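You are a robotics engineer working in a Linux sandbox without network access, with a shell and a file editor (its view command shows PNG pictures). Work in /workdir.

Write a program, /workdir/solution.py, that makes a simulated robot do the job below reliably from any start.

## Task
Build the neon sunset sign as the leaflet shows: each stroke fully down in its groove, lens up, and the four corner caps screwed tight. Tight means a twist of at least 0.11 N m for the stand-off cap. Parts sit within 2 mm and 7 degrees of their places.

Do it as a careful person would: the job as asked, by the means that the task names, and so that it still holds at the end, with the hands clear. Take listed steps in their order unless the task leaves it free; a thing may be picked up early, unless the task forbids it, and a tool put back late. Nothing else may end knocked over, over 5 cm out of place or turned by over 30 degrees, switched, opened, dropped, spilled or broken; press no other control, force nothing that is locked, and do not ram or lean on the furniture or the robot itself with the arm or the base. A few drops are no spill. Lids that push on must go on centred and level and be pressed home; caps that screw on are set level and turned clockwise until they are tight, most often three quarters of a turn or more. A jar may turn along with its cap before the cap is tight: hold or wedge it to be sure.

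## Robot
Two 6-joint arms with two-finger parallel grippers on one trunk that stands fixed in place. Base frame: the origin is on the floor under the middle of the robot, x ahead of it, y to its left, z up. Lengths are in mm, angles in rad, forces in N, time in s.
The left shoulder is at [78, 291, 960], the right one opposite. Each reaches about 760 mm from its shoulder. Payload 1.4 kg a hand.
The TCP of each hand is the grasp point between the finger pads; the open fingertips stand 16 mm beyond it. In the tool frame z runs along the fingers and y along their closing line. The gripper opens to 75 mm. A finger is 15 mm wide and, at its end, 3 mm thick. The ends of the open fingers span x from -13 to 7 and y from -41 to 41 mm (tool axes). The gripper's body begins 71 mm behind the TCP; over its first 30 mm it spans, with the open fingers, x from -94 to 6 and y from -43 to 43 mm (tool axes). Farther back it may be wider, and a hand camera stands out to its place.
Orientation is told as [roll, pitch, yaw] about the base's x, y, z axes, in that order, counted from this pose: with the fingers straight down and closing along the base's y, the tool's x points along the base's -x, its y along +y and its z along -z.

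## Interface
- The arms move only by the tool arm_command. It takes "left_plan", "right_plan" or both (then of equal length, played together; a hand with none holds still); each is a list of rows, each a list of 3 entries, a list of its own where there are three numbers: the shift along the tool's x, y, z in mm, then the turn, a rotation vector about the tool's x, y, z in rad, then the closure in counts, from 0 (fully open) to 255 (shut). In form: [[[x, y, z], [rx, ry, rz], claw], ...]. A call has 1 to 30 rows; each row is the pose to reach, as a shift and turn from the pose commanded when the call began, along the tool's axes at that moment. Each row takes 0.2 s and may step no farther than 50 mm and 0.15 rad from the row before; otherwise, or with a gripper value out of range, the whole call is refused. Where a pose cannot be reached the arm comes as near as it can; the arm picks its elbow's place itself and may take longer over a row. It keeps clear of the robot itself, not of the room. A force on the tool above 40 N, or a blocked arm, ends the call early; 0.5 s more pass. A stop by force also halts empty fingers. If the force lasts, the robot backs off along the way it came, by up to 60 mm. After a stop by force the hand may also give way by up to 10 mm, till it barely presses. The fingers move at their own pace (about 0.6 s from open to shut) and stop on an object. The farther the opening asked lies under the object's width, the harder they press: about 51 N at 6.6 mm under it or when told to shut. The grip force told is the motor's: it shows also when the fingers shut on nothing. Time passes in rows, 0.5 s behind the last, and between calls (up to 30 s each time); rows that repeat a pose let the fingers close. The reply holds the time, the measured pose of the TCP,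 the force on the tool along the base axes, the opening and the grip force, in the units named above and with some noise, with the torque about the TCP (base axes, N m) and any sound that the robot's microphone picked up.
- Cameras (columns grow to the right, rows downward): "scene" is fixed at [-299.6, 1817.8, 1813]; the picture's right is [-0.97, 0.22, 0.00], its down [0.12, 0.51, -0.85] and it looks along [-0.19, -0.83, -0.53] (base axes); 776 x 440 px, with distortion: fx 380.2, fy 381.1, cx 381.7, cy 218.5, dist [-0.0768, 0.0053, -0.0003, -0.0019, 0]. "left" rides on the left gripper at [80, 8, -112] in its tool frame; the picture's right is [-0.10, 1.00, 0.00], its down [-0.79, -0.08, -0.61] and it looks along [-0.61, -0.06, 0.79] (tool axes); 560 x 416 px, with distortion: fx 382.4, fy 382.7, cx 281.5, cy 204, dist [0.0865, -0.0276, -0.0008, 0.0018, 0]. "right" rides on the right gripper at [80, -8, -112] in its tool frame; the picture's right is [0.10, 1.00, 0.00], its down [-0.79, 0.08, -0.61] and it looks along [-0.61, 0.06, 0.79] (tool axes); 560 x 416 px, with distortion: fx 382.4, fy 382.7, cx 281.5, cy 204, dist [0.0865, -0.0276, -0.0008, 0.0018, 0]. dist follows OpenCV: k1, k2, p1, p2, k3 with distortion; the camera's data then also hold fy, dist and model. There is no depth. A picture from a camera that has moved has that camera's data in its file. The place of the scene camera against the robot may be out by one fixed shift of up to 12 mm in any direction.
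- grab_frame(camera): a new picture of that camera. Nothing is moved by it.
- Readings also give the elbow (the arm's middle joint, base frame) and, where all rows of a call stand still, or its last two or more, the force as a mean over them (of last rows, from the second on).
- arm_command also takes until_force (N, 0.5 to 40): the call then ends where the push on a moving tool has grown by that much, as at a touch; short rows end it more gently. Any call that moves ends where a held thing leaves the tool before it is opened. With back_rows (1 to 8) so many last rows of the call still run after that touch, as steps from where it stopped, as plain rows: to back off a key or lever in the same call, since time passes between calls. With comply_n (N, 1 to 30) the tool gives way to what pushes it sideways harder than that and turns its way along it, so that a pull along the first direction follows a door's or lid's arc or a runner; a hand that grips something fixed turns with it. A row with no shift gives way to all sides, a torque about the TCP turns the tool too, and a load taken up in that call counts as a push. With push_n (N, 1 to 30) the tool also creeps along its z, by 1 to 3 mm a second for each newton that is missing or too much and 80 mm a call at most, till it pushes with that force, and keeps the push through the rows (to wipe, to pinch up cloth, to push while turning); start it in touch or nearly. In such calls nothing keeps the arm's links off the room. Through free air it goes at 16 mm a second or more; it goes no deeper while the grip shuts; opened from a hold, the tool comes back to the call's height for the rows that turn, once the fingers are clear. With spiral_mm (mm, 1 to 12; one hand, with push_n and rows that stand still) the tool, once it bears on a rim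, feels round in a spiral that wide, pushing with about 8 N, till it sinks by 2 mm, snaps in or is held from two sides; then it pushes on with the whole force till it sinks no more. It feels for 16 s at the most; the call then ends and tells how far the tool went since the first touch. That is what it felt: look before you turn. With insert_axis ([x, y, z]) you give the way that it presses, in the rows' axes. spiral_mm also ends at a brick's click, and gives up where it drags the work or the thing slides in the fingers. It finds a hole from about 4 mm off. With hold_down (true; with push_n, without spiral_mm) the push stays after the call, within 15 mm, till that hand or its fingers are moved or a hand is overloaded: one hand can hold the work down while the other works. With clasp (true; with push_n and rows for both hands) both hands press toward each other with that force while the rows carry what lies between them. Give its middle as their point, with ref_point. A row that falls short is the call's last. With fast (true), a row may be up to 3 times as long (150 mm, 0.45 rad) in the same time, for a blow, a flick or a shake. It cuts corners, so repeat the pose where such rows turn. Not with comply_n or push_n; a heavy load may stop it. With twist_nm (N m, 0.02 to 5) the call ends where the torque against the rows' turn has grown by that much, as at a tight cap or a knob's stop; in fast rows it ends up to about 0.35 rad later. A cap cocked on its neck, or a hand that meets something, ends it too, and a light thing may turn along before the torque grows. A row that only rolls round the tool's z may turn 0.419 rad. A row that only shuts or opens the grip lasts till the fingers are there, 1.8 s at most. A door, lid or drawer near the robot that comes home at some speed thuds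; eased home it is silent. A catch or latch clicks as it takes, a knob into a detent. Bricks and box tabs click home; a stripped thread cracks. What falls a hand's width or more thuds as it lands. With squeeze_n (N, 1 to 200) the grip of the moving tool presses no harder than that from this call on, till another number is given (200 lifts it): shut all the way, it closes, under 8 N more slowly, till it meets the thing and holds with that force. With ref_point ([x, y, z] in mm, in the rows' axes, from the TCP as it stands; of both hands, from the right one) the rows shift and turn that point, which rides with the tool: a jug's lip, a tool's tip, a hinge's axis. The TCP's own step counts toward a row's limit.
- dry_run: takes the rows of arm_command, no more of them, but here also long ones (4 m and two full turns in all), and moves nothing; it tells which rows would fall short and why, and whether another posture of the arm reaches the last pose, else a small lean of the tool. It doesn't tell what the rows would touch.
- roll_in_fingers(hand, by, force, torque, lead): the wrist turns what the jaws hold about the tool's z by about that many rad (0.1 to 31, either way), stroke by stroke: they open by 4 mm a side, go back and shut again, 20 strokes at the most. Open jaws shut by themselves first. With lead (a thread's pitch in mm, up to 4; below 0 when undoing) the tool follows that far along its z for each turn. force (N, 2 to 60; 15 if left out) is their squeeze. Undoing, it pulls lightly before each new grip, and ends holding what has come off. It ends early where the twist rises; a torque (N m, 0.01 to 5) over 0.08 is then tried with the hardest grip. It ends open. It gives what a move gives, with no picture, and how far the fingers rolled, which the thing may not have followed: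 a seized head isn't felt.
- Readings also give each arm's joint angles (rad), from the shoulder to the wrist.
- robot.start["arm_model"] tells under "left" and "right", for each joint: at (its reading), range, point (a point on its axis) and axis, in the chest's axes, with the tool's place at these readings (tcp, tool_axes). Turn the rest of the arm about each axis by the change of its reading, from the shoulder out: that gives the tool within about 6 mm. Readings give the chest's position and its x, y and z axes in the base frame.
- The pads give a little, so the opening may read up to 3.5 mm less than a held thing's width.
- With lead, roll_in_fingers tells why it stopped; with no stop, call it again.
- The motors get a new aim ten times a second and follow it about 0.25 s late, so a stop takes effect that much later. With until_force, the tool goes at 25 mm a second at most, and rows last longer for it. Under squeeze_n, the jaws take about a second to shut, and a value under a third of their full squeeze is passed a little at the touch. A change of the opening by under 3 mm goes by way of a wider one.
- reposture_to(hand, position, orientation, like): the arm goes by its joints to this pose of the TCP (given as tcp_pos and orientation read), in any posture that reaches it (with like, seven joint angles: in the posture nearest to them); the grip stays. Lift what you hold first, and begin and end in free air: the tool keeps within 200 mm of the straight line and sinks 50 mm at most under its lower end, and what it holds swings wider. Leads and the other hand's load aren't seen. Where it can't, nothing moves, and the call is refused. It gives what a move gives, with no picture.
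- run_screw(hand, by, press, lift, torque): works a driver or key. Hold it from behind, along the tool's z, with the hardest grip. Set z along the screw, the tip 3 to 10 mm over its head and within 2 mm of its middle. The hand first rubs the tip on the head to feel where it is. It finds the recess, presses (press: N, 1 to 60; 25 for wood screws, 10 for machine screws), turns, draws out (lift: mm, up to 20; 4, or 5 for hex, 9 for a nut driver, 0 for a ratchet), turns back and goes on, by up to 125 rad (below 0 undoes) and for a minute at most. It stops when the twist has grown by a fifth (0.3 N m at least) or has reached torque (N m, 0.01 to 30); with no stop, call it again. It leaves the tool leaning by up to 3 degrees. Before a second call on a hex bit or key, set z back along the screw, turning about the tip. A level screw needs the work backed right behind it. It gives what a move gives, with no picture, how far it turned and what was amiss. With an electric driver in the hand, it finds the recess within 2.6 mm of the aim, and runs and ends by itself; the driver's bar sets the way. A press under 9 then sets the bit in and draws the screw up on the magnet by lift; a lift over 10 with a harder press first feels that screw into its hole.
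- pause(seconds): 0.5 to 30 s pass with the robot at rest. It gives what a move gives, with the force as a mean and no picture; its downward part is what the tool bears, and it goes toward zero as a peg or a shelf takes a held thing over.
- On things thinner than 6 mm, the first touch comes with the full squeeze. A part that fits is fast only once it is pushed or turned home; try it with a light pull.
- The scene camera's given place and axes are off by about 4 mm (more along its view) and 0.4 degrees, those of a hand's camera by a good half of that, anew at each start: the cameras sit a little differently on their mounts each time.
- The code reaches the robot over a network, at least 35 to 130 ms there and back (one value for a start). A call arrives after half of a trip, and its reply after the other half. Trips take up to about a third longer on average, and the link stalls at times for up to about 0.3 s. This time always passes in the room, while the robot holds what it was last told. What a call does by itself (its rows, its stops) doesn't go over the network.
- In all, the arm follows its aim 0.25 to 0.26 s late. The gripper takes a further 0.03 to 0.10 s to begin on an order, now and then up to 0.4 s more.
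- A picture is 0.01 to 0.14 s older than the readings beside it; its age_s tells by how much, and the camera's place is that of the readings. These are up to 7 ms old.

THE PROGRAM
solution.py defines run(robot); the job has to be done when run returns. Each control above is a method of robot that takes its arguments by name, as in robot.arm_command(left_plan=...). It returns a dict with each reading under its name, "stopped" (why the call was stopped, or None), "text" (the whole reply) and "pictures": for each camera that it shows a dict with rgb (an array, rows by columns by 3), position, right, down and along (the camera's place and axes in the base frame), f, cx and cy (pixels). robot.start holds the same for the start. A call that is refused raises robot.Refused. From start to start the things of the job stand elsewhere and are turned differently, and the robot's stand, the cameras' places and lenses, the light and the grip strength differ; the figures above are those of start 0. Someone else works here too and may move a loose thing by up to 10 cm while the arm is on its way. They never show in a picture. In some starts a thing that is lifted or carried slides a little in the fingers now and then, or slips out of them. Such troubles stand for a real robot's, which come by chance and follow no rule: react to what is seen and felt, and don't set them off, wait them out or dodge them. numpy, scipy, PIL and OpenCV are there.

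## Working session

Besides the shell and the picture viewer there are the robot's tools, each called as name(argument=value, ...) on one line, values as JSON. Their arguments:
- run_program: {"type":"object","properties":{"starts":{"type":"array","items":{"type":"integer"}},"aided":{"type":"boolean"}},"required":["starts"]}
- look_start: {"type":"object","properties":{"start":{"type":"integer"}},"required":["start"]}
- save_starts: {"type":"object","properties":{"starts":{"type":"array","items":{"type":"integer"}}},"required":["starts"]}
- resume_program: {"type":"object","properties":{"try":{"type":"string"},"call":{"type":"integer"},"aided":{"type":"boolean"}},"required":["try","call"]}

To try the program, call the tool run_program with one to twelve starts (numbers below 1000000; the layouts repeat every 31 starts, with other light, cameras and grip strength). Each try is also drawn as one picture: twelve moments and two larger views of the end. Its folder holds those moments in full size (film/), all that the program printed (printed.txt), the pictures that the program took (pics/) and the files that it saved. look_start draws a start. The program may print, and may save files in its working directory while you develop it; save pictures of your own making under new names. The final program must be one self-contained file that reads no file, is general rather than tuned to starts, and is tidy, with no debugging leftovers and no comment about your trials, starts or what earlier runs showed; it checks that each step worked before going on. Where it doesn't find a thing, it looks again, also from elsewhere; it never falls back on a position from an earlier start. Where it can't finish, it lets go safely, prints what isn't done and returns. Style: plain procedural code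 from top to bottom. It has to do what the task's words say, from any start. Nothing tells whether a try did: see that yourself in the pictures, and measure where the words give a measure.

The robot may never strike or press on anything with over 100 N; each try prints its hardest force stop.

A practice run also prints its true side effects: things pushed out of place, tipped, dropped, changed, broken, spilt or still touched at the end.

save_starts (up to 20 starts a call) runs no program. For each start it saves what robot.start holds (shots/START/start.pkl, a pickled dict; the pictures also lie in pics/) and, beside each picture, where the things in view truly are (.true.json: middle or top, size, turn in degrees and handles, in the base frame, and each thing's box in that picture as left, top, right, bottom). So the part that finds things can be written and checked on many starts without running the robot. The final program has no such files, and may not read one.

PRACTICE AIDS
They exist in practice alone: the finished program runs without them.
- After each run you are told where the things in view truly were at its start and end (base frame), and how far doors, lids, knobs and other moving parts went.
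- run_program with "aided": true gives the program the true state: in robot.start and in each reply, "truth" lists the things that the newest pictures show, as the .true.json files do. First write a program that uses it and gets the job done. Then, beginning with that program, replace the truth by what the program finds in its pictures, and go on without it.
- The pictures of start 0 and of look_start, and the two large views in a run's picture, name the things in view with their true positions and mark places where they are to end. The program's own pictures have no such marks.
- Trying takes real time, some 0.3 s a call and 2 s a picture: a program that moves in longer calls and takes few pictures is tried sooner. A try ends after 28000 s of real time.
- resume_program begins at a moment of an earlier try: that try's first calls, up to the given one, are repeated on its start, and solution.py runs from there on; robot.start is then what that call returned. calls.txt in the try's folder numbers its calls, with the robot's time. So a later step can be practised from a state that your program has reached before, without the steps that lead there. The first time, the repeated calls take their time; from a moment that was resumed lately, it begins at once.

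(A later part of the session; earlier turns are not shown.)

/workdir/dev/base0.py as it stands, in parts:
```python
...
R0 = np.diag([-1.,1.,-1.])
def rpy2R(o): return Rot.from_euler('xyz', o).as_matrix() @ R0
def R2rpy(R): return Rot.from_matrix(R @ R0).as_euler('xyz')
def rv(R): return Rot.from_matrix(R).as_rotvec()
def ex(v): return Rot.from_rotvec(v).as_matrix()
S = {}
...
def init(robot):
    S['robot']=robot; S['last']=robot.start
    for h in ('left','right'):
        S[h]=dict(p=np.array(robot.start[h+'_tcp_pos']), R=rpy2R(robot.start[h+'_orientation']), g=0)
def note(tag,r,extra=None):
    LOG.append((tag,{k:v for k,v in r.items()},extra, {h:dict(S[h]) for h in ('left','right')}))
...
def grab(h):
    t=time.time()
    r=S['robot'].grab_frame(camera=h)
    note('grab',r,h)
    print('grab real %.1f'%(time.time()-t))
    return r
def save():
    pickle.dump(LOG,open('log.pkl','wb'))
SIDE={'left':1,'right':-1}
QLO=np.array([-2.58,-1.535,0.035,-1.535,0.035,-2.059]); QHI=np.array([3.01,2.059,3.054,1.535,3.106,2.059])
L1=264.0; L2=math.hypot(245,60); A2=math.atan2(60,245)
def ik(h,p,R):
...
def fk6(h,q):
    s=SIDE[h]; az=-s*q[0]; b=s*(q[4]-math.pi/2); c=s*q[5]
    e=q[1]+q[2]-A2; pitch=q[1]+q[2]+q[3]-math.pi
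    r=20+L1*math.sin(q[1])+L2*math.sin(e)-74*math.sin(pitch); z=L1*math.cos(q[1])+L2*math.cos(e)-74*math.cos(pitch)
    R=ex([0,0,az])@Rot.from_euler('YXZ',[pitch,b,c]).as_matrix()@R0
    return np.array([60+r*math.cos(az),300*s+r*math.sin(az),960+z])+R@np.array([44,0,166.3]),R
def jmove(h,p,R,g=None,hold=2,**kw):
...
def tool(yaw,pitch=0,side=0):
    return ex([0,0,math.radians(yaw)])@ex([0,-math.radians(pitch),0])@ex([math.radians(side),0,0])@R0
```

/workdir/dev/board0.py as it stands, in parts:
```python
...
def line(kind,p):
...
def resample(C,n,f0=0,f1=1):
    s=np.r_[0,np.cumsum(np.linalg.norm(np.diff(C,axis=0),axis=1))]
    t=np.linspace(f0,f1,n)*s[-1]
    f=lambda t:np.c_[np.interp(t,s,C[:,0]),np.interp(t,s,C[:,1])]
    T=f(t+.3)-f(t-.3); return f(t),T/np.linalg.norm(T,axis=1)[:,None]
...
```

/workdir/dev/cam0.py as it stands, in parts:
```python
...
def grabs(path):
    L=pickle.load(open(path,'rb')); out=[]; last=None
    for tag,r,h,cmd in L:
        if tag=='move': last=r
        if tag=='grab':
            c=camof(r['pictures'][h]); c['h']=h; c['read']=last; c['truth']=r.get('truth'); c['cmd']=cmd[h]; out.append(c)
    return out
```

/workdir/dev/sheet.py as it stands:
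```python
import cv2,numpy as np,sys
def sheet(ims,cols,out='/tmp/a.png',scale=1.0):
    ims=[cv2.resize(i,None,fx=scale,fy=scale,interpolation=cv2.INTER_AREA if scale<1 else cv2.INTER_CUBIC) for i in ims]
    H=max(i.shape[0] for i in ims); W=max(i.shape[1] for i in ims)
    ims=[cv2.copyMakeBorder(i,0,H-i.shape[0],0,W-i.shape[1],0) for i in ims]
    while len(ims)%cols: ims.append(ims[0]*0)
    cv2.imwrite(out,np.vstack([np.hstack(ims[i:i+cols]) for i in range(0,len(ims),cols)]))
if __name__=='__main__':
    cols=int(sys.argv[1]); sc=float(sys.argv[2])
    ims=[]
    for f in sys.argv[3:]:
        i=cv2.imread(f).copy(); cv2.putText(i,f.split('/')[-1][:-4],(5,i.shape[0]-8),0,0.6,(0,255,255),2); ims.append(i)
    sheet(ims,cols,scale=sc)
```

```bash
cd /workdir; cat dev/base0.py > solution.py; cat >> solution.py <<'EOF'
def run(robot):
    init(robot)
    h='right'; R=tool(20,15); p0=np.array([480,-150,850.])
    jmove(h,p0,R,g=255,hold=3)
    out=[]
    def go(p,R=R,rows=None):
        c=S[h]
        rows=[[list(c['R'].T@(a-c['p'])),list(rv(c['R'].T@R)),255] for a in (rows or [p])]
        r=robot.arm_command(right_plan=rows); c['p']=p; c['R']=R
        return np.array(r[h+'_tcp_pos'])-p0, r
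    for ax in range(3):
        res=[]
        for k in [1,2,3,4,5,6,7,8,7,6,5,4,3,2,1,0,-1,-2,-3,-4,-3,-2,-1,0]:
            d,r=go(p0+np.eye(3)[ax]*k); res.append((k,*np.round(d,1).tolist()))
            out.append((S[h]['p'],R,r))
        print('axis',ax,res)
    for k in range(3):
        r=robot.pause(seconds=2.0); print('pause',np.round(np.array(r[h+'_tcp_pos'])-p0,1),r[h+'_orientation'])
    rng=np.random.default_rng(0)
    for trial in range(10):
        p=p0+rng.uniform(-2,2,3)
        amp=[8,6,4.5,3.2,2.2,1.2,0,0]
        q=ik(h,p,R); c=S[h]; rows=[]
        for i,a in enumerate(amp):
            pp,RR=fk6(h,q+(-1)**i*a/8*np.array([6,16,-22,12,14,10])/1000)
            rows.append([list(c['R'].T@(pp-c['p'])),list(rv(c['R'].T@RR)),255])
        if trial>=5: rows=[r for r in rows for _ in range(2)]
        r=robot.arm_command(right_plan=rows); c['p']=p
        print('dither',np.round(np.array(r[h+'_tcp_pos'])-p,1),np.round(np.degrees(rv(rpy2R(r[h+'_orientation'])@R.T)),2))
    pickle.dump(out,open('steps.pkl','wb'))
EOF
```

```text
(no output)
```

run_program(starts=[0])

```text
start 0: the program ran to its end; ended at 96 s after 86 calls; force stops 0; side effects: none; picture: runs/007_start0/film.png
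truly, at the start (base frame, mm): grooved backboard middle [498.0, -26.0, 760.0], turned -95.0 degrees; neon sun middle [485.0, 318.0, 748.0], turned 123.0 degrees; neon ray middle [432.0, 231.0, 748.0], turned -164.0 degrees; neon ray middle [346.0, 328.0, 748.0], turned -123.0 degrees; neon ray middle [341.0, -314.0, 748.0], turned 141.0 degrees; neon ray middle [396.0, -432.0, 748.0], turned 116.0 degrees; neon ray middle [322.0, -129.0, 748.0], turned -109.0 degrees; neon hull middle [475.0, -391.0, 748.0], turned -165.0 degrees; neon mainsail middle [698.0, 337.0, 748.0], turned 20.0 degrees; neon jib middle [431.0, -315.0, 748.0], turned -90.0 degrees; long neon wave middle [331.0, 227.0, 748.0], turned 41.0 degrees; long neon wave middle [654.0, -364.0, 748.0], turned 99.0 degrees; long neon wave middle [428.0, 419.0, 748.0], turned 50.0 degrees; short neon wave middle [620.0, 262.0, 748.0], turned 97.0 degrees; neon gull middle [574.0, -411.0, 748.0], turned 160.0 degrees; neon gull middle [317.0, 46.0, 748.0], turned 12.0 degrees
truly, at the end (base frame, mm): grooved backboard middle [498.0, -26.0, 760.0], turned -95.0 degrees; neon sun middle [485.0, 318.0, 748.0], turned 123.0 degrees; neon ray middle [432.0, 231.0, 748.0], turned -164.0 degrees; neon ray middle [346.0, 328.0, 748.0], turned -123.0 degrees; neon ray middle [322.0, -129.0, 748.0], turned -109.0 degrees; neon hull middle [475.0, -391.0, 748.0], turned -165.0 degrees; neon mainsail middle [698.0, 337.0, 748.0], turned 20.0 degrees; neon jib middle [431.0, -315.0, 748.0], turned -90.0 degrees; long neon wave middle [331.0, 227.0, 748.0], turned 41.0 degrees; long neon wave middle [654.0, -364.0, 748.0], turned 99.0 degrees; long neon wave middle [428.0, 419.0, 748.0], turned 50.0 degrees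; short neon wave middle [620.0, 262.0, 748.0], turned 97.0 degrees; neon gull middle [317.0, 46.0, 748.0], turned 12.0 degrees; stand-off cap middle [566.0, 277.0, 747.0], turned -136.0 degrees; stand-off cap middle [326.0, -11.0, 747.0], turned -108.0 degrees; stand-off cap middle [330.0, -69.0, 747.0], turned -88.0 degrees
jmove right n 10 t 3.2 dp [-1.1  0.3  2.6] dR [0.12 0.15 0.16] F [0.4, 1.0, 0.3] w 0.2
axis 0 [(1, -0.1, 1.0, 1.8), (2, 1.7, 0.8, 2.0), (3, 1.7, 0.9, 2.1), (4, 3.4, 1.4, 2.3), (5, 4.2, 1.2, 2.1), (6, 5.1, 1.4, 1.5), (7, 6.0, 1.8, 1.2), (8, 7.5, 2.0, 1.7), (7, 7.0, 2.4, 1.9), (6, 5.9, 1.4, 0.3), (5, 4.5, 0.9, -0.9), (4, 2.8, 0.4, -2.6), (3, 2.6, 0.5, -2.6), (2, 1.2, 0.7, -2.7), (1, 0.4, 0.5, -2.1), (0, -0.8, 0.2, -2.9), (-1, -1.4, 0.0, -2.7), (-2, -2.4, -0.2, -2.1), (-3, -3.5, 0.1, -2.7), (-4, -4.4, -0.3, -2.2), (-3, -4.5, -0.3, -2.3), (-2, -3.8, -1.4, -1.9), (-1, -1.7, 0.4, 0.0), (0, -0.7, 0.9, 0.4)]
axis 1 [(1, -0.8, 1.3, 0.7), (2, -0.7, 1.5, 0.8), (3, -0.8, 2.7, 0.8), (4, -0.8, 2.8, 0.9), (5, 0.0, 4.2, 1.2), (6, 0.3, 5.3, 1.7), (7, 0.2, 6.1, 1.6), (8, 0.3, 7.4, 1.6), (7, 0.3, 7.2, 1.3), (6, 1.0, 6.0, 1.7), (5, 0.9, 5.6, 1.7), (4, 0.6, 5.5, 1.4), (3, 1.0, 5.1, 1.1), (2, 0.9, 3.8, 0.9), (1, 0.5, 2.6, 0.2), (0, 0.1, 2.5, 0.0), (-1, 0.3, 0.7, -0.2), (-2, -0.3, -0.4, -1.3), (-3, -0.6, -1.0, -1.7), (-4, 0.2, -2.2, -1.4), (-3, -0.9, -1.7, -2.4), (-2, -0.9, -1.6, -2.4), (-1, -1.0, -1.2, -2.3), (0, -1.3, -0.2, -2.1)]
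axis 2 [(1, -1.1, -0.9, -2.0), (2, -1.1, -0.7, -1.6), (3, -0.9, -0.6, -0.5), (4, -0.9, -0.8, 0.2), (5, -0.9, -0.9, 0.7), (6, -1.4, -0.9, 0.7), (7, -0.7, -0.8, 2.6), (8, -1.0, -0.5, 3.2), (7, -0.9, -0.6, 3.0), (6, -0.8, -0.6, 3.0), (5, -0.5, -0.3, 3.1), (4, -0.1, -0.2, 3.1), (3, -0.1, 0.1, 2.3), (2, -0.7, -0.3, 1.1), (1, -0.3, -0.2, 0.9), (0, -1.0, 0.0, -0.6), (-1, -0.8, -0.4, -0.7), (-2, 0.5, -1.4, -0.6), (-3, 0.1, -0.2, -2.0), (-4, 0.4, -0.1, -2.0), (-3, 0.4, -0.1, -2.0), (-2, 0.2, 0.3, -2.1), (-1, -0.2, -0.1, -1.9), (0, -0.4, -0.3, -1.8)]
pause [-0.3 -0.3 -1.8] [0.002, -0.258, 0.348]
pause [-0.3 -0.3 -1.7] [0.002, -0.258, 0.348]
pause [-0.3 -0.2 -1.7] [0.002, -0.258, 0.348]
dither [-0.  -0.3  0.4] [ 0.07  0.13 -0.03]
dither [-0.5 -0.2 -2.1] [ 0.01  0.3  -0.09]
dither [-0.4  0.6 -0.2] [0.11 0.03 0.14]
dither [-0.5 -0.1 -0.3] [ 0.   -0.01  0.11]
dither [-1.3  0.8 -1.9] [ 0.01  0.3  -0.09]
dither [-0.   0.3  0.5] [ 0.04 -0.12 -0.  ]
dither [-1.  0. -1.] [-0.07  0.2  -0.  ]
dither [-1.  -0.6 -0.8] [-0.18  0.17 -0.03]
dither [-0.5 -0.1 -1.3] [-0.02  0.22  0.01]
dither [-0.2  0.5 -0.3] [-0.14  0.06 -0.15]
```

```bash
cd /workdir/dev; cat > reach.py <<'EOF'
from board0 import *
import json
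m,_=pickle.load(open('ba.pkl','rb'))
def ikv(h,p,R):
    s=SIDE[h]
    w=p+R@np.array([-44,0,-166.3])-np.array([60,300*s,960])
    az=np.arctan2(w[...,1],w[...,0]); c,sn=np.cos(az)[...,None],np.sin(az)[...,None]
    A=R@R0; r0=c*A[...,0,:]+sn*A[...,1,:]; r1=-sn*A[...,0,:]+c*A[...,1,:]; r2=A[...,2,:]
    pitch=np.arctan2(r0[...,2],r2[...,2]); b=-np.arcsin(np.clip(r1[...,2],-1,1)); roll=np.arctan2(r1[...,0],r1[...,1])
    r=np.hypot(w[...,0],w[...,1])-20+74*np.sin(pitch); z=w[...,2]+74*np.cos(pitch); d=np.hypot(r,z)
    ca=np.clip((L1*L1+d*d-L2*L2)/(2*L1*d),-1,1); cb=np.clip((L1*L1+L2*L2-d*d)/(2*L1*L2),-1,1)
    q2=np.pi/2-np.arctan2(z,r)-np.arccos(ca); q3=np.pi-np.arccos(cb)+A2
    return np.stack([-s*az,q2,q3,pitch-q2-q3+np.pi,np.pi/2+s*b,s*roll],-1)
def okv(q): return ((q>QLO+.12)&(q<QHI-.12)).all(-1)&(q[...,2]>0.6)
TH=np.array([0,5,-5,10,-10,15,-15,20,-20,25,-25,30,-30,35,-35,40,45,50])
def need(kind,x,y,a,z):
    L=line(kind,m['s'][kind]); n={'ray':3}.get(kind,13); f=.3 if kind=='ray' else .12
    C,T=resample(L,n,f,1-f); C=C@ex([0,0,a])[:2,:2].T+[x,y]; ps=np.arctan2(T[:,1],T[:,0])+a
    if kind in('ray',): C=np.vstack([C,[[x,y]]]); ps=np.r_[ps,a+np.pi/2]
    C=np.vstack([C,C]); ps=np.r_[ps,ps+np.pi]
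    Rz=Rot.from_euler('z',ps).as_matrix(); Rt=Rot.from_euler('y',-np.radians(TH)).as_matrix()@R0
    R=Rz[:,None]@Rt[None]; p=np.c_[C,0*ps+z+6][:,None]-R[...,2]*14
    ok=np.any([okv(ikv(h,p,R)) for h in SIDE],0).any(0)
    return abs(TH[ok][0]) if ok.any() else 99
KN={'neon sun':'sun','neon ray':'ray','neon hull':'hull','neon mainsail':'main','neon jib':'jib','long neon wave':'long','short neon wave':'short','neon gull':'gull'}
def truth(s):
    th={}
    for c in ['scene','left','right']:
        for t in json.load(open(f'../shots/{s}/pics/000_{c}.true.json'))['things']: th[(t['name'],tuple(t['centre']))]=t
    return list(th.values())
def grooves(bx,by,ya):
    R=ex([0,0,ya])[:2,:2]
    out=[need(k,*(R@[x,y]+[bx,by]),a+ya,766) for k,x,y,a in m['g']]
    d=[min(np.hypot(*(R@[153*i,103*j]+[bx-60,by-300*s])) for s in(1,-1)) for i in(1,-1) for j in(1,-1)]
    return out,np.round(sorted(d)[2:])
if __name__=='__main__':
  for s in range(31):
    T=truth(s); b=[t for t in T if 'board' in t['name']][0]; ya=np.radians(b['yaw'])
    g,d=grooves(*b['centre'][:2],ya)
    pr=[]
    for t in T:
        if t['name'] in KN:
            k=KN[t['name']]; L=line(k,m['s'][k]); mid=(L.min(0)+L.max(0))/2; a=np.radians(t['yaw'])
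            n=need(k,*(np.array(t['centre'][:2])-ex([0,0,a])[:2,:2]@mid),a,740)
            if n>40: pr.append(f"{k}{n}")
    print(s,b['centre'][:2],' '.join('%2d'%v for v in g),d,'|',*pr)
EOF
python3 reach.py
```

```text
0 [498.0, -26.0]  0  0 15 20 20  0  0  0  0  0  0  0  0  0 25 25 [539. 583.] |
1 [481.0, 70.0]  0  0  0  0  0  0  0  0  0  0  0  0  0  0  0 15 [530. 567.] | main45
2 [480.0, -7.0]  0  0  5  0 15  0  0  0  0  0  0  0  0  0 10 25 [535. 551.] |
3 [480.0, -60.0]  0  0  0 20  0  0  0  0  0  0  0  0  0  0 20 20 [530. 562.] |
4 [418.0, -94.0]  0  0  0  0  0  0  0  0  0  0  0  0  0  0  0  0 [475. 507.] |
5 [396.0, -61.0]  0  0  0  0  0  0  0  0  0  0  0  0  0  0  0  0 [441. 492.] |
6 [524.0, -106.0]  5  5 25 25 20  0  0  0  0  0  0  0  0  0 35 25 [574. 615.] | ray50 hull45
7 [480.0, -60.0]  0  0  0 20  0  0  0  0  0  0  0  0  0  0 20 20 [530. 562.] | hull45
8 [530.0, -160.0]  0 20 20 20 15  0  0  0  0  0  0  0  0  0 35 25 [573. 644.] | hull50
9 [473.0, 42.0]  0  0  0  0  0  0  0  0  0  0  0  0  0  0  0 10 [505. 571.] | long50
10 [492.0, -21.0]  0  0  0 15 10  0  0  0  0  0  0  0  0  0 10 30 [545. 564.] |
11 [601.0, 8.0] 25 25 15 15 25 35 30 10 15 99 99 99 99 99  0  5 [653. 668.] |
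12 [590.0, -66.0] 25 25 40 45 40 25  0 20 25  0  0  0  0  0 50 45 [632. 674.] | ray99 main99
13 [404.0, -128.0]  0  0  0  0  0  0  0  0  0  0  0  0  0  0  0  0 [458. 512.] | hull45
14 [369.0, 93.0]  0  0  0  0  0  0  0  0  0  0  0  0  0  0  0  0 [416. 477.] |
15 [530.0, -10.0]  5  0 20 25 25 20  0  0  0  0  0  0  0  0 30 35 [589. 594.] | ray45
16 [530.0, -110.0] 10 20 25 25 20  0  0  0  0  0  0  0  0  0 40 25 [574. 628.] |
17 [524.0, -52.0]  0  0  0  0  0  0 15  0  0 10 25 15 35 45  0  0 [586. 588.] | sun99 ray99 short99
18 [424.0, -62.0]  0  0  0  5  0  0  0  0  0  0  0  0  0  0  0  0 [478. 508.] |
19 [535.0, -59.0] 25 50 35 25 15 10  0  0  0 35 15  0 20  0 30  0 [645. 675.] |
20 [530.0, -60.0] 15  0 15 30 20  0  0  0  0  0  0  0  0  0 35 30 [580. 609.] | ray50 long99
21 [498.0, 59.0]  0  0  0  0  0  5  0  0  0  0  0  0  0  0  0 30 [551. 576.] | long45
22 [464.0, 0.0]  0  0  0  5  0  0  0  0  0  0  0  0  0  0  0 20 [509. 546.] |
23 [428.0, -93.0]  0  0  0  5  0  0  0  0  0  0  0  0  0  0  5  0 [462. 541.] | long99
24 [480.0, -110.0]  0  0 10 15  5  0  0  0  0  0  0  0  0  0 25  5 [524. 583.] | hull45 long99
25 [430.0, 40.0]  0  0  0  0  0  0  0  0  0  0  0  0  0  0  0  0 [485. 509.] | main45
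26 [529.0, 55.0]  0  0 10 15 15 15  0  0 25  0  0  0  0  0 25 35 [576. 610.] | sun99 ray45
27 [527.0, -1.0]  0  0 15 20 20 20  0  0  0  0  0  0  0  0 25 35 [586. 591.] |
28 [530.0, 40.0]  0  0 15 20 20 15  0  0 20  0  0  0  0  0 25 40 [583. 603.] | ray99 ray50 hull45
29 [480.0, -110.0]  0  0 10 15  5  0  0  0  0  0  0  0  0  0 25  5 [524. 583.] |
30 [461.0, 39.0]  0  0  0  0  0  0  0  0  0  0  0  0  0  0  0 15 [521. 531.] | sun50
```

```bash
cd /workdir; cat >> dev/base0.py <<'EOF'
OFF={'left':np.radians([0.9,-0.6,0.9,-2.7,1.0,-4.0]),'right':np.radians([-1.3,0.1,0.9,-0.4,-1.4,6.4])}
SH={'left':np.array([4.5,-.3,3.6]),'right':np.array([.2,.1,-1.])}
def tocmd(h,p,R): return fk6(h,ik(h,np.array(p)+SH[h],R)-OFF[h])
def totrue(h,r):
    p,R=fk6(h,ik(h,np.array(r[h+'_tcp_pos']),rpy2R(r[h+'_orientation']))+OFF[h]); return p-SH[h],R
def rows(h,P,g):
    c=S[h]; out=[]
    for p,R in P:
        a,b=tocmd(h,p,R); out.append([list(c['R'].T@(a-c['p'])),list(rv(c['R'].T@b)),g])
    c['p'],c['R'],c['g']=a,b,g
    return out
def do(tag,plans,g,**kw):
    r=S['robot'].arm_command(**{h+'_plan':rows(h,P,g) for h,P in plans.items()},**kw)
    for h,P in plans.items():
        p,R=totrue(h,r); print(tag,h,'t',r['t'],'at',np.round(p,1),'err',np.round(p-P[-1][0],1),np.round(np.degrees(rv(R@P[-1][1].T)),1),'F',r[h+'_force'],'T',r[h+'_wrist_torque'],'w',r[h+'_width'],r[h+'_grasp_force'],r['stopped'] or '')
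    note('move',r,h)
    return r
EOF
cat dev/base0.py > solution.py; cat >> solution.py <<'EOF'
def run(robot):
    init(robot)
    h='right'; R=tool(0,0); p0=np.array([300,-220,756.])
    jmove(h,*tocmd(h,p0+[0,0,30],R),g=255,hold=3)
    for d in [-6,-3,0,3,6,9,12,16,20,25,6]:
        do('press%d'%d,{h:[(p0-[0,0,d],R)]*3},255)
    for d in [2,4,6,8,10,0]:
        do('y%d'%d,{h:[(p0+[0,d,-6],R)]*2},255)
    for d in [2,4,6,8,10,0]:
        do('x%d'%d,{h:[(p0+[d,0,-6],R)]*2},255)
    do('up',{h:[(p0+[0,0,40],R)]*2},255)
    r=robot.reposture_to(hand=h,position=list(S[h]['p']+[5,0,0]),orientation=list(R2rpy(S[h]['R'])),like=r7(S[h]))
    S[h]['p']=S[h]['p']+[5,0,0]; print('repost',r['t'],np.array(r[h+'_tcp_pos'])-S[h]['p'],r['text'][-300:])
    Rb=ex([0,0,np.radians(-95.15)]); B=np.array([498,-26,770.])
    st={'left':B+Rb@[-153,-103,0]+[0,0,18],'right':B+Rb@[153,-103,0]+[0,0,18]}
    Rs={'left':tool(-80,0),'right':tool(80,0)}
    for h in SIDE:
        jmove(h,*tocmd(h,st[h]+[0,0,40],Rs[h]),g=170,hold=3)
    do('down',{h:[(st[h]+[0,0,20],Rs[h]),(st[h],Rs[h]),(st[h],Rs[h])] for h in SIDE},170)
    for h in SIDE: grab(h)
    do('grip',{h:[(st[h],Rs[h])]*5 for h in SIDE},255)
    for k in range(4):
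        do('pull',{h:[(st[h]-[20*k+5*i,0,0],Rs[h]) for i in (1,2,3,4,4)] for h in SIDE},255)
    for h in SIDE: grab(h)
    do('open',{h:[(st[h]-[75,0,0],Rs[h])]*4 for h in SIDE},170)
    do('up',{h:[(st[h]-[75,0,-30*i],Rs[h]) for i in (1,2,3)] for h in SIDE},170)
    for h in SIDE: grab(h)
    save()
def r7(c):
    q=ik('right',c['p'],c['R']); return [q[0],q[1],0,*q[2:]]
EOF
```

```text
(no output)
```

run_program(starts=[0])

```text
start 0: the program ran to its end; ended at 47 s after 42 calls; force stops 0; side effects: none; picture: runs/008_start0/film.png
truly, at the start (base frame, mm): grooved backboard middle [498.0, -26.0, 760.0], turned -95.0 degrees; neon sun middle [485.0, 318.0, 748.0], turned 123.0 degrees; neon ray middle [432.0, 231.0, 748.0], turned -164.0 degrees; neon ray middle [346.0, 328.0, 748.0], turned -123.0 degrees; neon ray middle [341.0, -314.0, 748.0], turned 141.0 degrees; neon ray middle [396.0, -432.0, 748.0], turned 116.0 degrees; neon ray middle [322.0, -129.0, 748.0], turned -109.0 degrees; neon hull middle [475.0, -391.0, 748.0], turned -165.0 degrees; neon mainsail middle [698.0, 337.0, 748.0], turned 20.0 degrees; neon jib middle [431.0, -315.0, 748.0], turned -90.0 degrees; long neon wave middle [331.0, 227.0, 748.0], turned 41.0 degrees; long neon wave middle [654.0, -364.0, 748.0], turned 99.0 degrees; long neon wave middle [428.0, 419.0, 748.0], turned 50.0 degrees; short neon wave middle [620.0, 262.0, 748.0], turned 97.0 degrees; neon gull middle [574.0, -411.0, 748.0], turned 160.0 degrees; neon gull middle [317.0, 46.0, 748.0], turned 12.0 degrees
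truly, at the end (base frame, mm): grooved backboard middle [431.0, -27.0, 760.0], turned -95.0 degrees; neon sun middle [485.0, 318.0, 748.0], turned 123.0 degrees; neon ray middle [432.0, 231.0, 748.0], turned -164.0 degrees; neon ray middle [346.0, 328.0, 748.0], turned -123.0 degrees; neon mainsail middle [698.0, 337.0, 748.0], turned 20.0 degrees; long neon wave middle [331.0, 227.0, 748.0], turned 41.0 degrees; long neon wave middle [428.0, 419.0, 748.0], turned 50.0 degrees; short neon wave middle [620.0, 262.0, 748.0], turned 97.0 degrees; neon gull middle [317.0, 46.0, 748.0], turned 12.0 degrees; stand-off cap middle [566.0, 277.0, 747.0], turned -136.0 degrees; stand-off cap middle [333.0, -222.0, 747.0], turned -109.0 degrees
ght_elbow: [171.4, -266.7, 1205.6]
chest position: [-0.1, 0.1, 959.8]
chest axes: [[1.0, 0.0, 0.0], [0.0, 1.0, 0.0], [0.0, 0.0, 1.0]]
jmove left n 10 t 32.0 dp [0.3 0.7 2.6] dR [ 0.18 -0.32  0.44] F [-0.9, 0.7, 0.5] w 24.7
jmove right n 10 t 35.2 dp [ 0.3  0.8 -0.1] dR [ 0.06 -0.36 -0.24] F [-0.8, -0.8, -0.5] w 25.1
down left t 36.3 at [410.6 135.8 790.9] err [1.5 0.1 2.9] [ 0.1 -0.5  0.4] F [0.3, 0.0, 1.4] T [0.03, 0.02, 0.02] w 24.7 0.1 
down right t 36.3 at [ 382.9 -168.5  790.3] err [1.2 0.6 2.3] [ 0.1 -0.2 -0.3] F [-0.3, 0.5, 0.3] T [0.0, -0.01, -0.02] w 25.1 0.0 
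grab real 1.4
grab real 0.7
grip left t 38.2 at [409.2 136.  790. ] err [0.1 0.4 2. ] [0.1 0.  0.2] F [-0.4, 1.2, 1.0] T [0.0, 0.0, 0.0] w 5.2 51.1 
grip right t 38.2 at [ 381.9 -168.5  789.8] err [0.2 0.6 1.8] [ 0.2  0.  -0. ] F [-0.1, 0.2, 0.9] T [0.02, 0.1, -0.02] w 4.9 51.0 
pull left t 39.8 at [399.9 135.5 789.4] err [10.7 -0.1  1.4] [-0.2 -1.7 -0.2] F [3.4, 0.1, 1.2] T [-0.02, 0.07, -0.03] w 5.2 51.1 
pull right t 39.8 at [ 372.8 -167.8  790. ] err [11.2  1.4  2. ] [ 0.6 -1.9 -0.1] F [2.0, 0.7, 0.7] T [0.07, 0.07, 0.01] w 4.9 51.2 
pull left t 41.4 at [380.  135.4 789.6] err [10.9 -0.2  1.6] [-0.2 -1.9 -0.3] F [5.0, -0.9, -0.1] T [-0.06, 0.08, -0.01] w 5.2 51.1 
pull right t 41.4 at [ 352.3 -167.7  789.9] err [10.6  1.5  1.9] [ 0.5 -2.  -0.1] F [0.9, -2.6, 1.4] T [0.06, 0.03, 0.04] w 5.0 50.9 
pull left t 43.0 at [360.3 135.5 789.7] err [11.1 -0.2  1.7] [-0.1 -1.9 -0.3] F [2.6, -0.8, 0.7] T [-0.04, 0.04, 0.0] w 5.2 50.8 
pull right t 43.0 at [ 332.7 -167.8  789.8] err [11.   1.4  1.8] [ 0.4 -2.1 -0.2] F [2.7, -0.8, 1.6] T [0.12, 0.04, 0.0] w 5.0 50.7 
pull left t 44.5 at [339.9 135.6 789.3] err [10.8 -0.   1.3] [-0.1 -1.7 -0.3] F [2.2, 0.3, 1.4] T [0.02, 0.0, -0.01] w 5.2 50.6 
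pull right t 44.5 at [ 313.  -167.3  790.1] err [11.4  1.8  2.1] [ 0.2 -1.9 -0.2] F [2.4, 0.4, 1.1] T [0.11, 0.05, 0.01] w 5.0 50.7 
grab real 1.0
grab real 0.8
open left t 46.1 at [336.3 138.3 789.9] err [2.1 2.7 1.9] [ 0.6 -0.8  0. ] F [-1.3, 0.7, -0.9] T [0.0, -0.04, -0.01] w 25.2 0.1 
open right t 46.1 at [ 308.9 -169.8  789.8] err [ 2.2 -0.6  1.8] [ 0.1 -0.8 -0.3] F [-0.4, -0.4, 0.5] T [-0.03, -0.06, 0.0] w 24.9 0.1 
up left t 47.2 at [334.8 139.5 875.5] err [ 0.7  3.9 -2.5] [ 1.  -0.3  0. ] F [-2.2, 0.6, -3.1] T [0.04, -0.08, -0.02] w 25.2 0.0 
up right t 47.2 at [ 306.8 -172.4  875.6] err [ 0.1 -3.3 -2.4] [-0.5  0.  -0.2] F [-0.5, 0.2, -2.8] T [-0.02, -0.07, -0.03] w 24.9 0.0 
grab real 1.4
grab real 0.6
```

```bash
cd /workdir; head -32 $(ls -d runs/* | tail -1)/printed.txt
```

```text
jmove right n 7 t 2.6 dp [0.3 1.2 1.8] dR [ 0.36 -0.34  0.21] F [0.2, -0.4, 0.6] w 0.0
press-6 right t 3.7 at [ 299.8 -219.   763.2] err [-0.2  1.   1.2] [ 0.2 -0.1  0.1] F [0.5, 0.7, 0.4] T [-0.01, 0.03, 0.0] w 0.0 35.1 
press-3 right t 4.9 at [ 300.5 -218.6  760.8] err [0.5 1.4 1.8] [ 0.3 -0.2  0.1] F [-0.1, 0.1, 1.1] T [0.02, 0.02, 0.0] w 0.0 34.2 
press0 right t 6.1 at [ 300.4 -218.6  757.5] err [0.4 1.4 1.5] [ 0.2 -0.2  0.1] F [1.2, 0.5, 0.3] T [0.03, 0.0, 0.02] w 0.0 34.7 
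press3 right t 7.2 at [ 300.9 -218.6  756.5] err [0.9 1.4 3.5] [ 0.2 -0.2  0.1] F [0.2, 0.3, 3.6] T [0.01, -0.09, -0.01] w 0.0 34.6 
press6 right t 8.4 at [ 300.9 -218.4  756.3] err [0.9 1.6 6.3] [ 0.2 -0.2  0.1] F [-0.3, -0.2, 5.8] T [0.03, -0.03, 0.0] w 0.0 34.5 
press9 right t 9.6 at [ 300.8 -218.5  756. ] err [0.8 1.5 9. ] [ 0.2 -0.2  0.1] F [-1.2, -0.5, 8.6] T [0.01, -0.12, 0.01] w 0.0 34.7 
press12 right t 10.8 at [ 300.6 -218.2  755.9] err [ 0.6  1.8 11.9] [ 0.2 -0.1  0.1] F [-0.8, -0.7, 10.0] T [0.01, -0.12, 0.0] w 0.0 34.7 
press16 right t 11.9 at [ 300.7 -218.6  755.5] err [ 0.7  1.4 15.5] [ 0.2 -0.1  0.1] F [-3.1, -1.4, 14.8] T [0.01, -0.26, 0.01] w 0.0 34.7 
press20 right t 13.1 at [ 300.5 -219.   755.1] err [ 0.5  1.  19.1] [ 0.2 -0.1  0.1] F [-2.3, -1.1, 18.3] T [0.03, -0.3, -0.02] w 0.0 34.7 
press25 right t 14.2 at [ 300.6 -219.2  754.9] err [ 0.6  0.8 23.9] [0.1 0.4 0.1] F [-2.5, -0.9, 22.2] T [0.05, -0.31, -0.02] w 0.0 35.3 
press6 right t 15.4 at [ 299.  -219.2  754.8] err [-1.   0.8  4.8] [0.2 0.3 0.1] F [-0.3, 0.1, 1.9] T [0.0, 0.04, 0.01] w 0.0 34.6 
y2 right t 16.4 at [ 298.6 -218.5  754.4] err [-1.4 -0.5  4.4] [0.2 0.3 0.1] F [-0.3, -1.2, 3.8] T [-0.01, 0.03, -0.03] w 0.0 34.2 
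y4 right t 17.4 at [ 298.5 -217.9  754.5] err [-1.5 -1.9  4.5] [0.  0.3 0.1] F [0.3, -0.9, 3.3] T [0.04, -0.01, -0.03] w 0.0 34.8 
y6 right t 18.3 at [ 297.1 -216.9  753.2] err [-2.9 -2.9  3.2] [-0.3  0.6  0.1] F [-0.8, -1.3, 3.4] T [0.04, -0.04, -0.01] w 0.0 34.6 
y8 right t 19.3 at [ 297.1 -216.6  753.1] err [-2.9 -4.6  3.1] [-0.6  0.5  0.2] F [-1.0, -1.9, 3.3] T [0.04, -0.06, -0.02] w 0.0 34.5 
y10 right t 20.3 at [ 297.2 -216.4  753.1] err [-2.8 -6.4  3.1] [-1.   0.6  0.2] F [-2.1, -2.1, 2.2] T [0.08, -0.03, 0.02] w 0.0 34.7 
y0 right t 21.2 at [ 297.8 -219.   753.2] err [-2.2  1.   3.2] [-0.2  0.6  0.1] F [-2.3, 0.2, 3.7] T [-0.08, -0.02, -0.04] w 0.0 34.2 
x2 right t 22.2 at [ 297.8 -218.8  753.3] err [-4.2  1.2  3.3] [-0.1  0.6  0.1] F [-1.5, 0.2, 2.9] T [-0.06, -0.06, 0.02] w 0.0 34.5 
x4 right t 23.2 at [ 297.9 -219.   753.4] err [-6.1  1.   3.4] [-0.1  0.8  0.1] F [-1.8, 0.5, 3.0] T [-0.02, -0.08, -0.02] w 0.0 34.4 
x6 right t 24.1 at [ 299.6 -219.8  753.4] err [-6.4  0.2  3.4] [-0.1  1.  -0. ] F [-2.0, 0.4, 3.0] T [-0.02, -0.07, -0.02] w 0.0 34.5 
x8 right t 25.1 at [ 300.1 -219.9  753.4] err [-7.9  0.1  3.4] [-0.2  1.2 -0. ] F [-1.4, -0.1, 2.8] T [-0.01, 0.05, -0.03] w 0.0 33.8 
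x10 right t 26.1 at [ 301.8 -220.1  753.4] err [-8.2 -0.1  3.4] [-0.3  1.4 -0. ] F [-2.4, 0.8, 2.1] T [-0.02, -0.05, -0.01] w 0.0 34.7 
x0 right t 27.1 at [ 300.7 -218.9  752.9] err [0.7 1.1 2.9] [0.1 0.1 0.1] F [1.3, -0.9, 2.6] T [-0.02, 0.12, 0.03] w 0.0 34.9 
up right t 28.0 at [ 299.2 -219.   794.3] err [-0.8  1.  -1.7] [0.1 0.1 0.1] F [-0.5, 0.4, -2.3] T [0.02, -0.03, 0.03] w 0.0 34.4 
repost 28.8 [-0.04421973  1.36953453  0.56858917] -3.3, -0.9, 0.1]
right_wrist_torque: [0.03, -0.04, 0.0]
right_width: 0.0
right_grasp_force: 34.9
right_joint angles: [0.295, 0.358, 0.0, 2.178, 0.586, 1.593, 0.161]
right_elbow: [171.4, -266.7, 1205.6]
chest position: [-0.1, 0.1, 959.8]
```

```bash
cd /workdir; python3 - <<'EOF'
import sys,glob,cv2,numpy as np
sys.path.insert(0,'dev')
from sheet import sheet
fs=sorted(glob.glob('runs/006_start0/pics/*right.png'))[5:]
g=lambda f:np.uint8(255*(cv2.imread(f)/255.)**.7)
f8=sorted(glob.glob('runs/008_start0/pics/*right.png'))
sheet([g(fs[0])[45:115,215:285],g(fs[2])[0:70,185:255],g(fs[2])[150:220,150:220],g(fs[5])[65:135,195:265],g(fs[7])[100:170,230:300],g(f8[2])[110:180,245:315],g(f8[1])[110:180,215:285],g(f8[1])[110:180,280:350]],4,'/tmp/b.png',5.5)
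EOF
```

```text
(no output)
```

View /tmp/b.png

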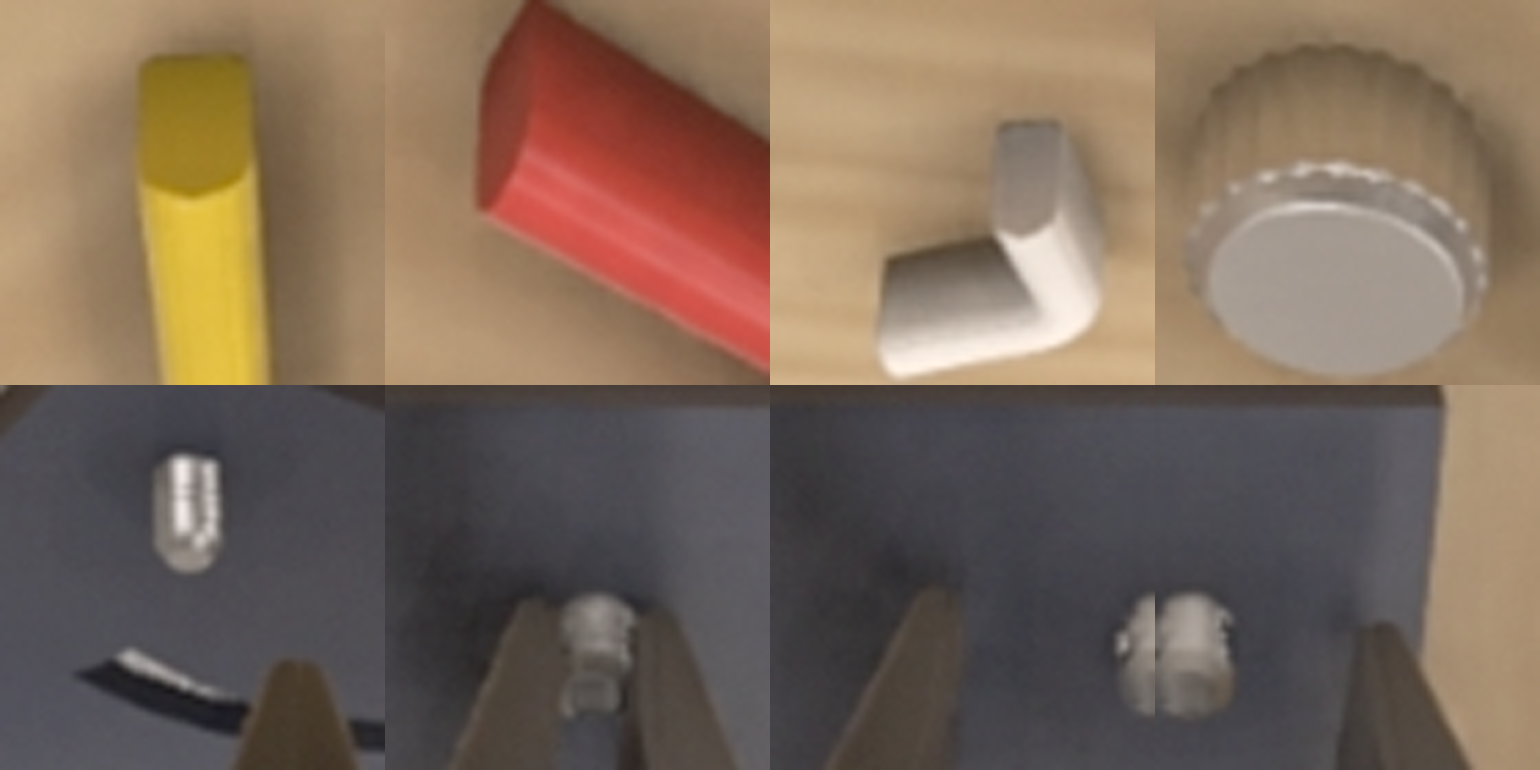

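```bash
cd /workdir/dev; python3 - <<'EOF'
from cam0 import *
for h in SIDE:
    A=[]
    for f in ['../runs/005_start0/log.pkl','../runs/006_start0/log.pkl']:
      for c in grabs(f):
        if c['h']==h:
            r=c['read']; R=rpy2R(r[h+'_orientation']); A.append(np.r_[R.T@(c['p']-r[h+'_tcp_pos']),rv(R.T@c['R'])])
    A=np.array(A); print(h,np.round(np.median(A,0),4),np.round(A.std(0),4)); print(np.round(ex(np.median(A,0)[3:]).T,4))
m,_=pickle.load(open('ba.pkl','rb'))
for k in m['s']: print(k,np.round(m['s'][k],2))
for g in m['g']: print(g[0],np.round(g[1:3],2),round(math.degrees(g[3]),2))
# link lengths from all arm models
import glob
A=[]
for s in range(31):
  st=pickle.load(open(f'../shots/{s}/start.pkl','rb'))
  for h in SIDE:
    mm=st['arm_model'][h]; q=np.array(mm['at'])[[0,1,3,4,5,6]]; p,R=fk6(h,q)
    A.append(R.T@(np.array(mm['tcp'])+[0,0,960]-p))
print(np.mean(A,0),np.std(A,0))
EOF
```

```text
left [  79.531     7.7762 -112.4765   -0.4965   -0.5473    1.6022] [0.2509 0.2722 0.2043 0.0008 0.0009 0.0006]
[[-9.800e-02  9.952e-01 -3.000e-04]
 [-7.870e-01 -7.770e-02 -6.120e-01]
 [-6.091e-01 -5.970e-02  7.908e-01]]
right [  79.6605   -7.4792 -111.8839   -0.5338   -0.484     1.4159] [0.3766 0.341  0.2002 0.0008 0.0009 0.0006]
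[[ 9.700e-02  9.953e-01 -2.000e-04]
 [-7.869e-01  7.660e-02 -6.123e-01]
 [-6.094e-01  5.960e-02  7.906e-01]]
sun [ 3.588e+01 -1.000e-02]
ray [17.48]
hull [-13.31  22.52  64.05  81.2   21.86   9.9 ]
main [74.43 53.96 21.75 58.35  7.28]
jib [40.26 60.38 38.46  7.12]
long [4.033e+01 4.850e+00 1.000e-02]
short [2.836e+01 3.400e+00 1.000e-02]
gull [21.44 16.22  9.33]
sun [-65.92 -20.  ] 0.12
ray [-134.44    2.29] 162.0
ray [-108.27   38.35] 126.03
ray [-65.91  52.05] 89.94
ray [-23.58  38.31] 54.01
ray [2.55 2.31] 17.99
hull [ 59.24 -34.99] 0.39
main [96.04  8.02] 0.01
jib [36.06  8.02] 0.01
long [-99.81 -63.96] -0.35
long [  0.14 -63.95] -0.35
long [100.1  -63.95] -0.37
short [-49.97 -97.96] -0.45
short [ 49.96 -97.95] -0.42
gull [-110.65   79.18] 8.12
gull [ 6.5  77.22] -10.0
[ 0.00190247 -0.00464848 -0.00564975] [0.0302515  0.03354268 0.03349016]
```

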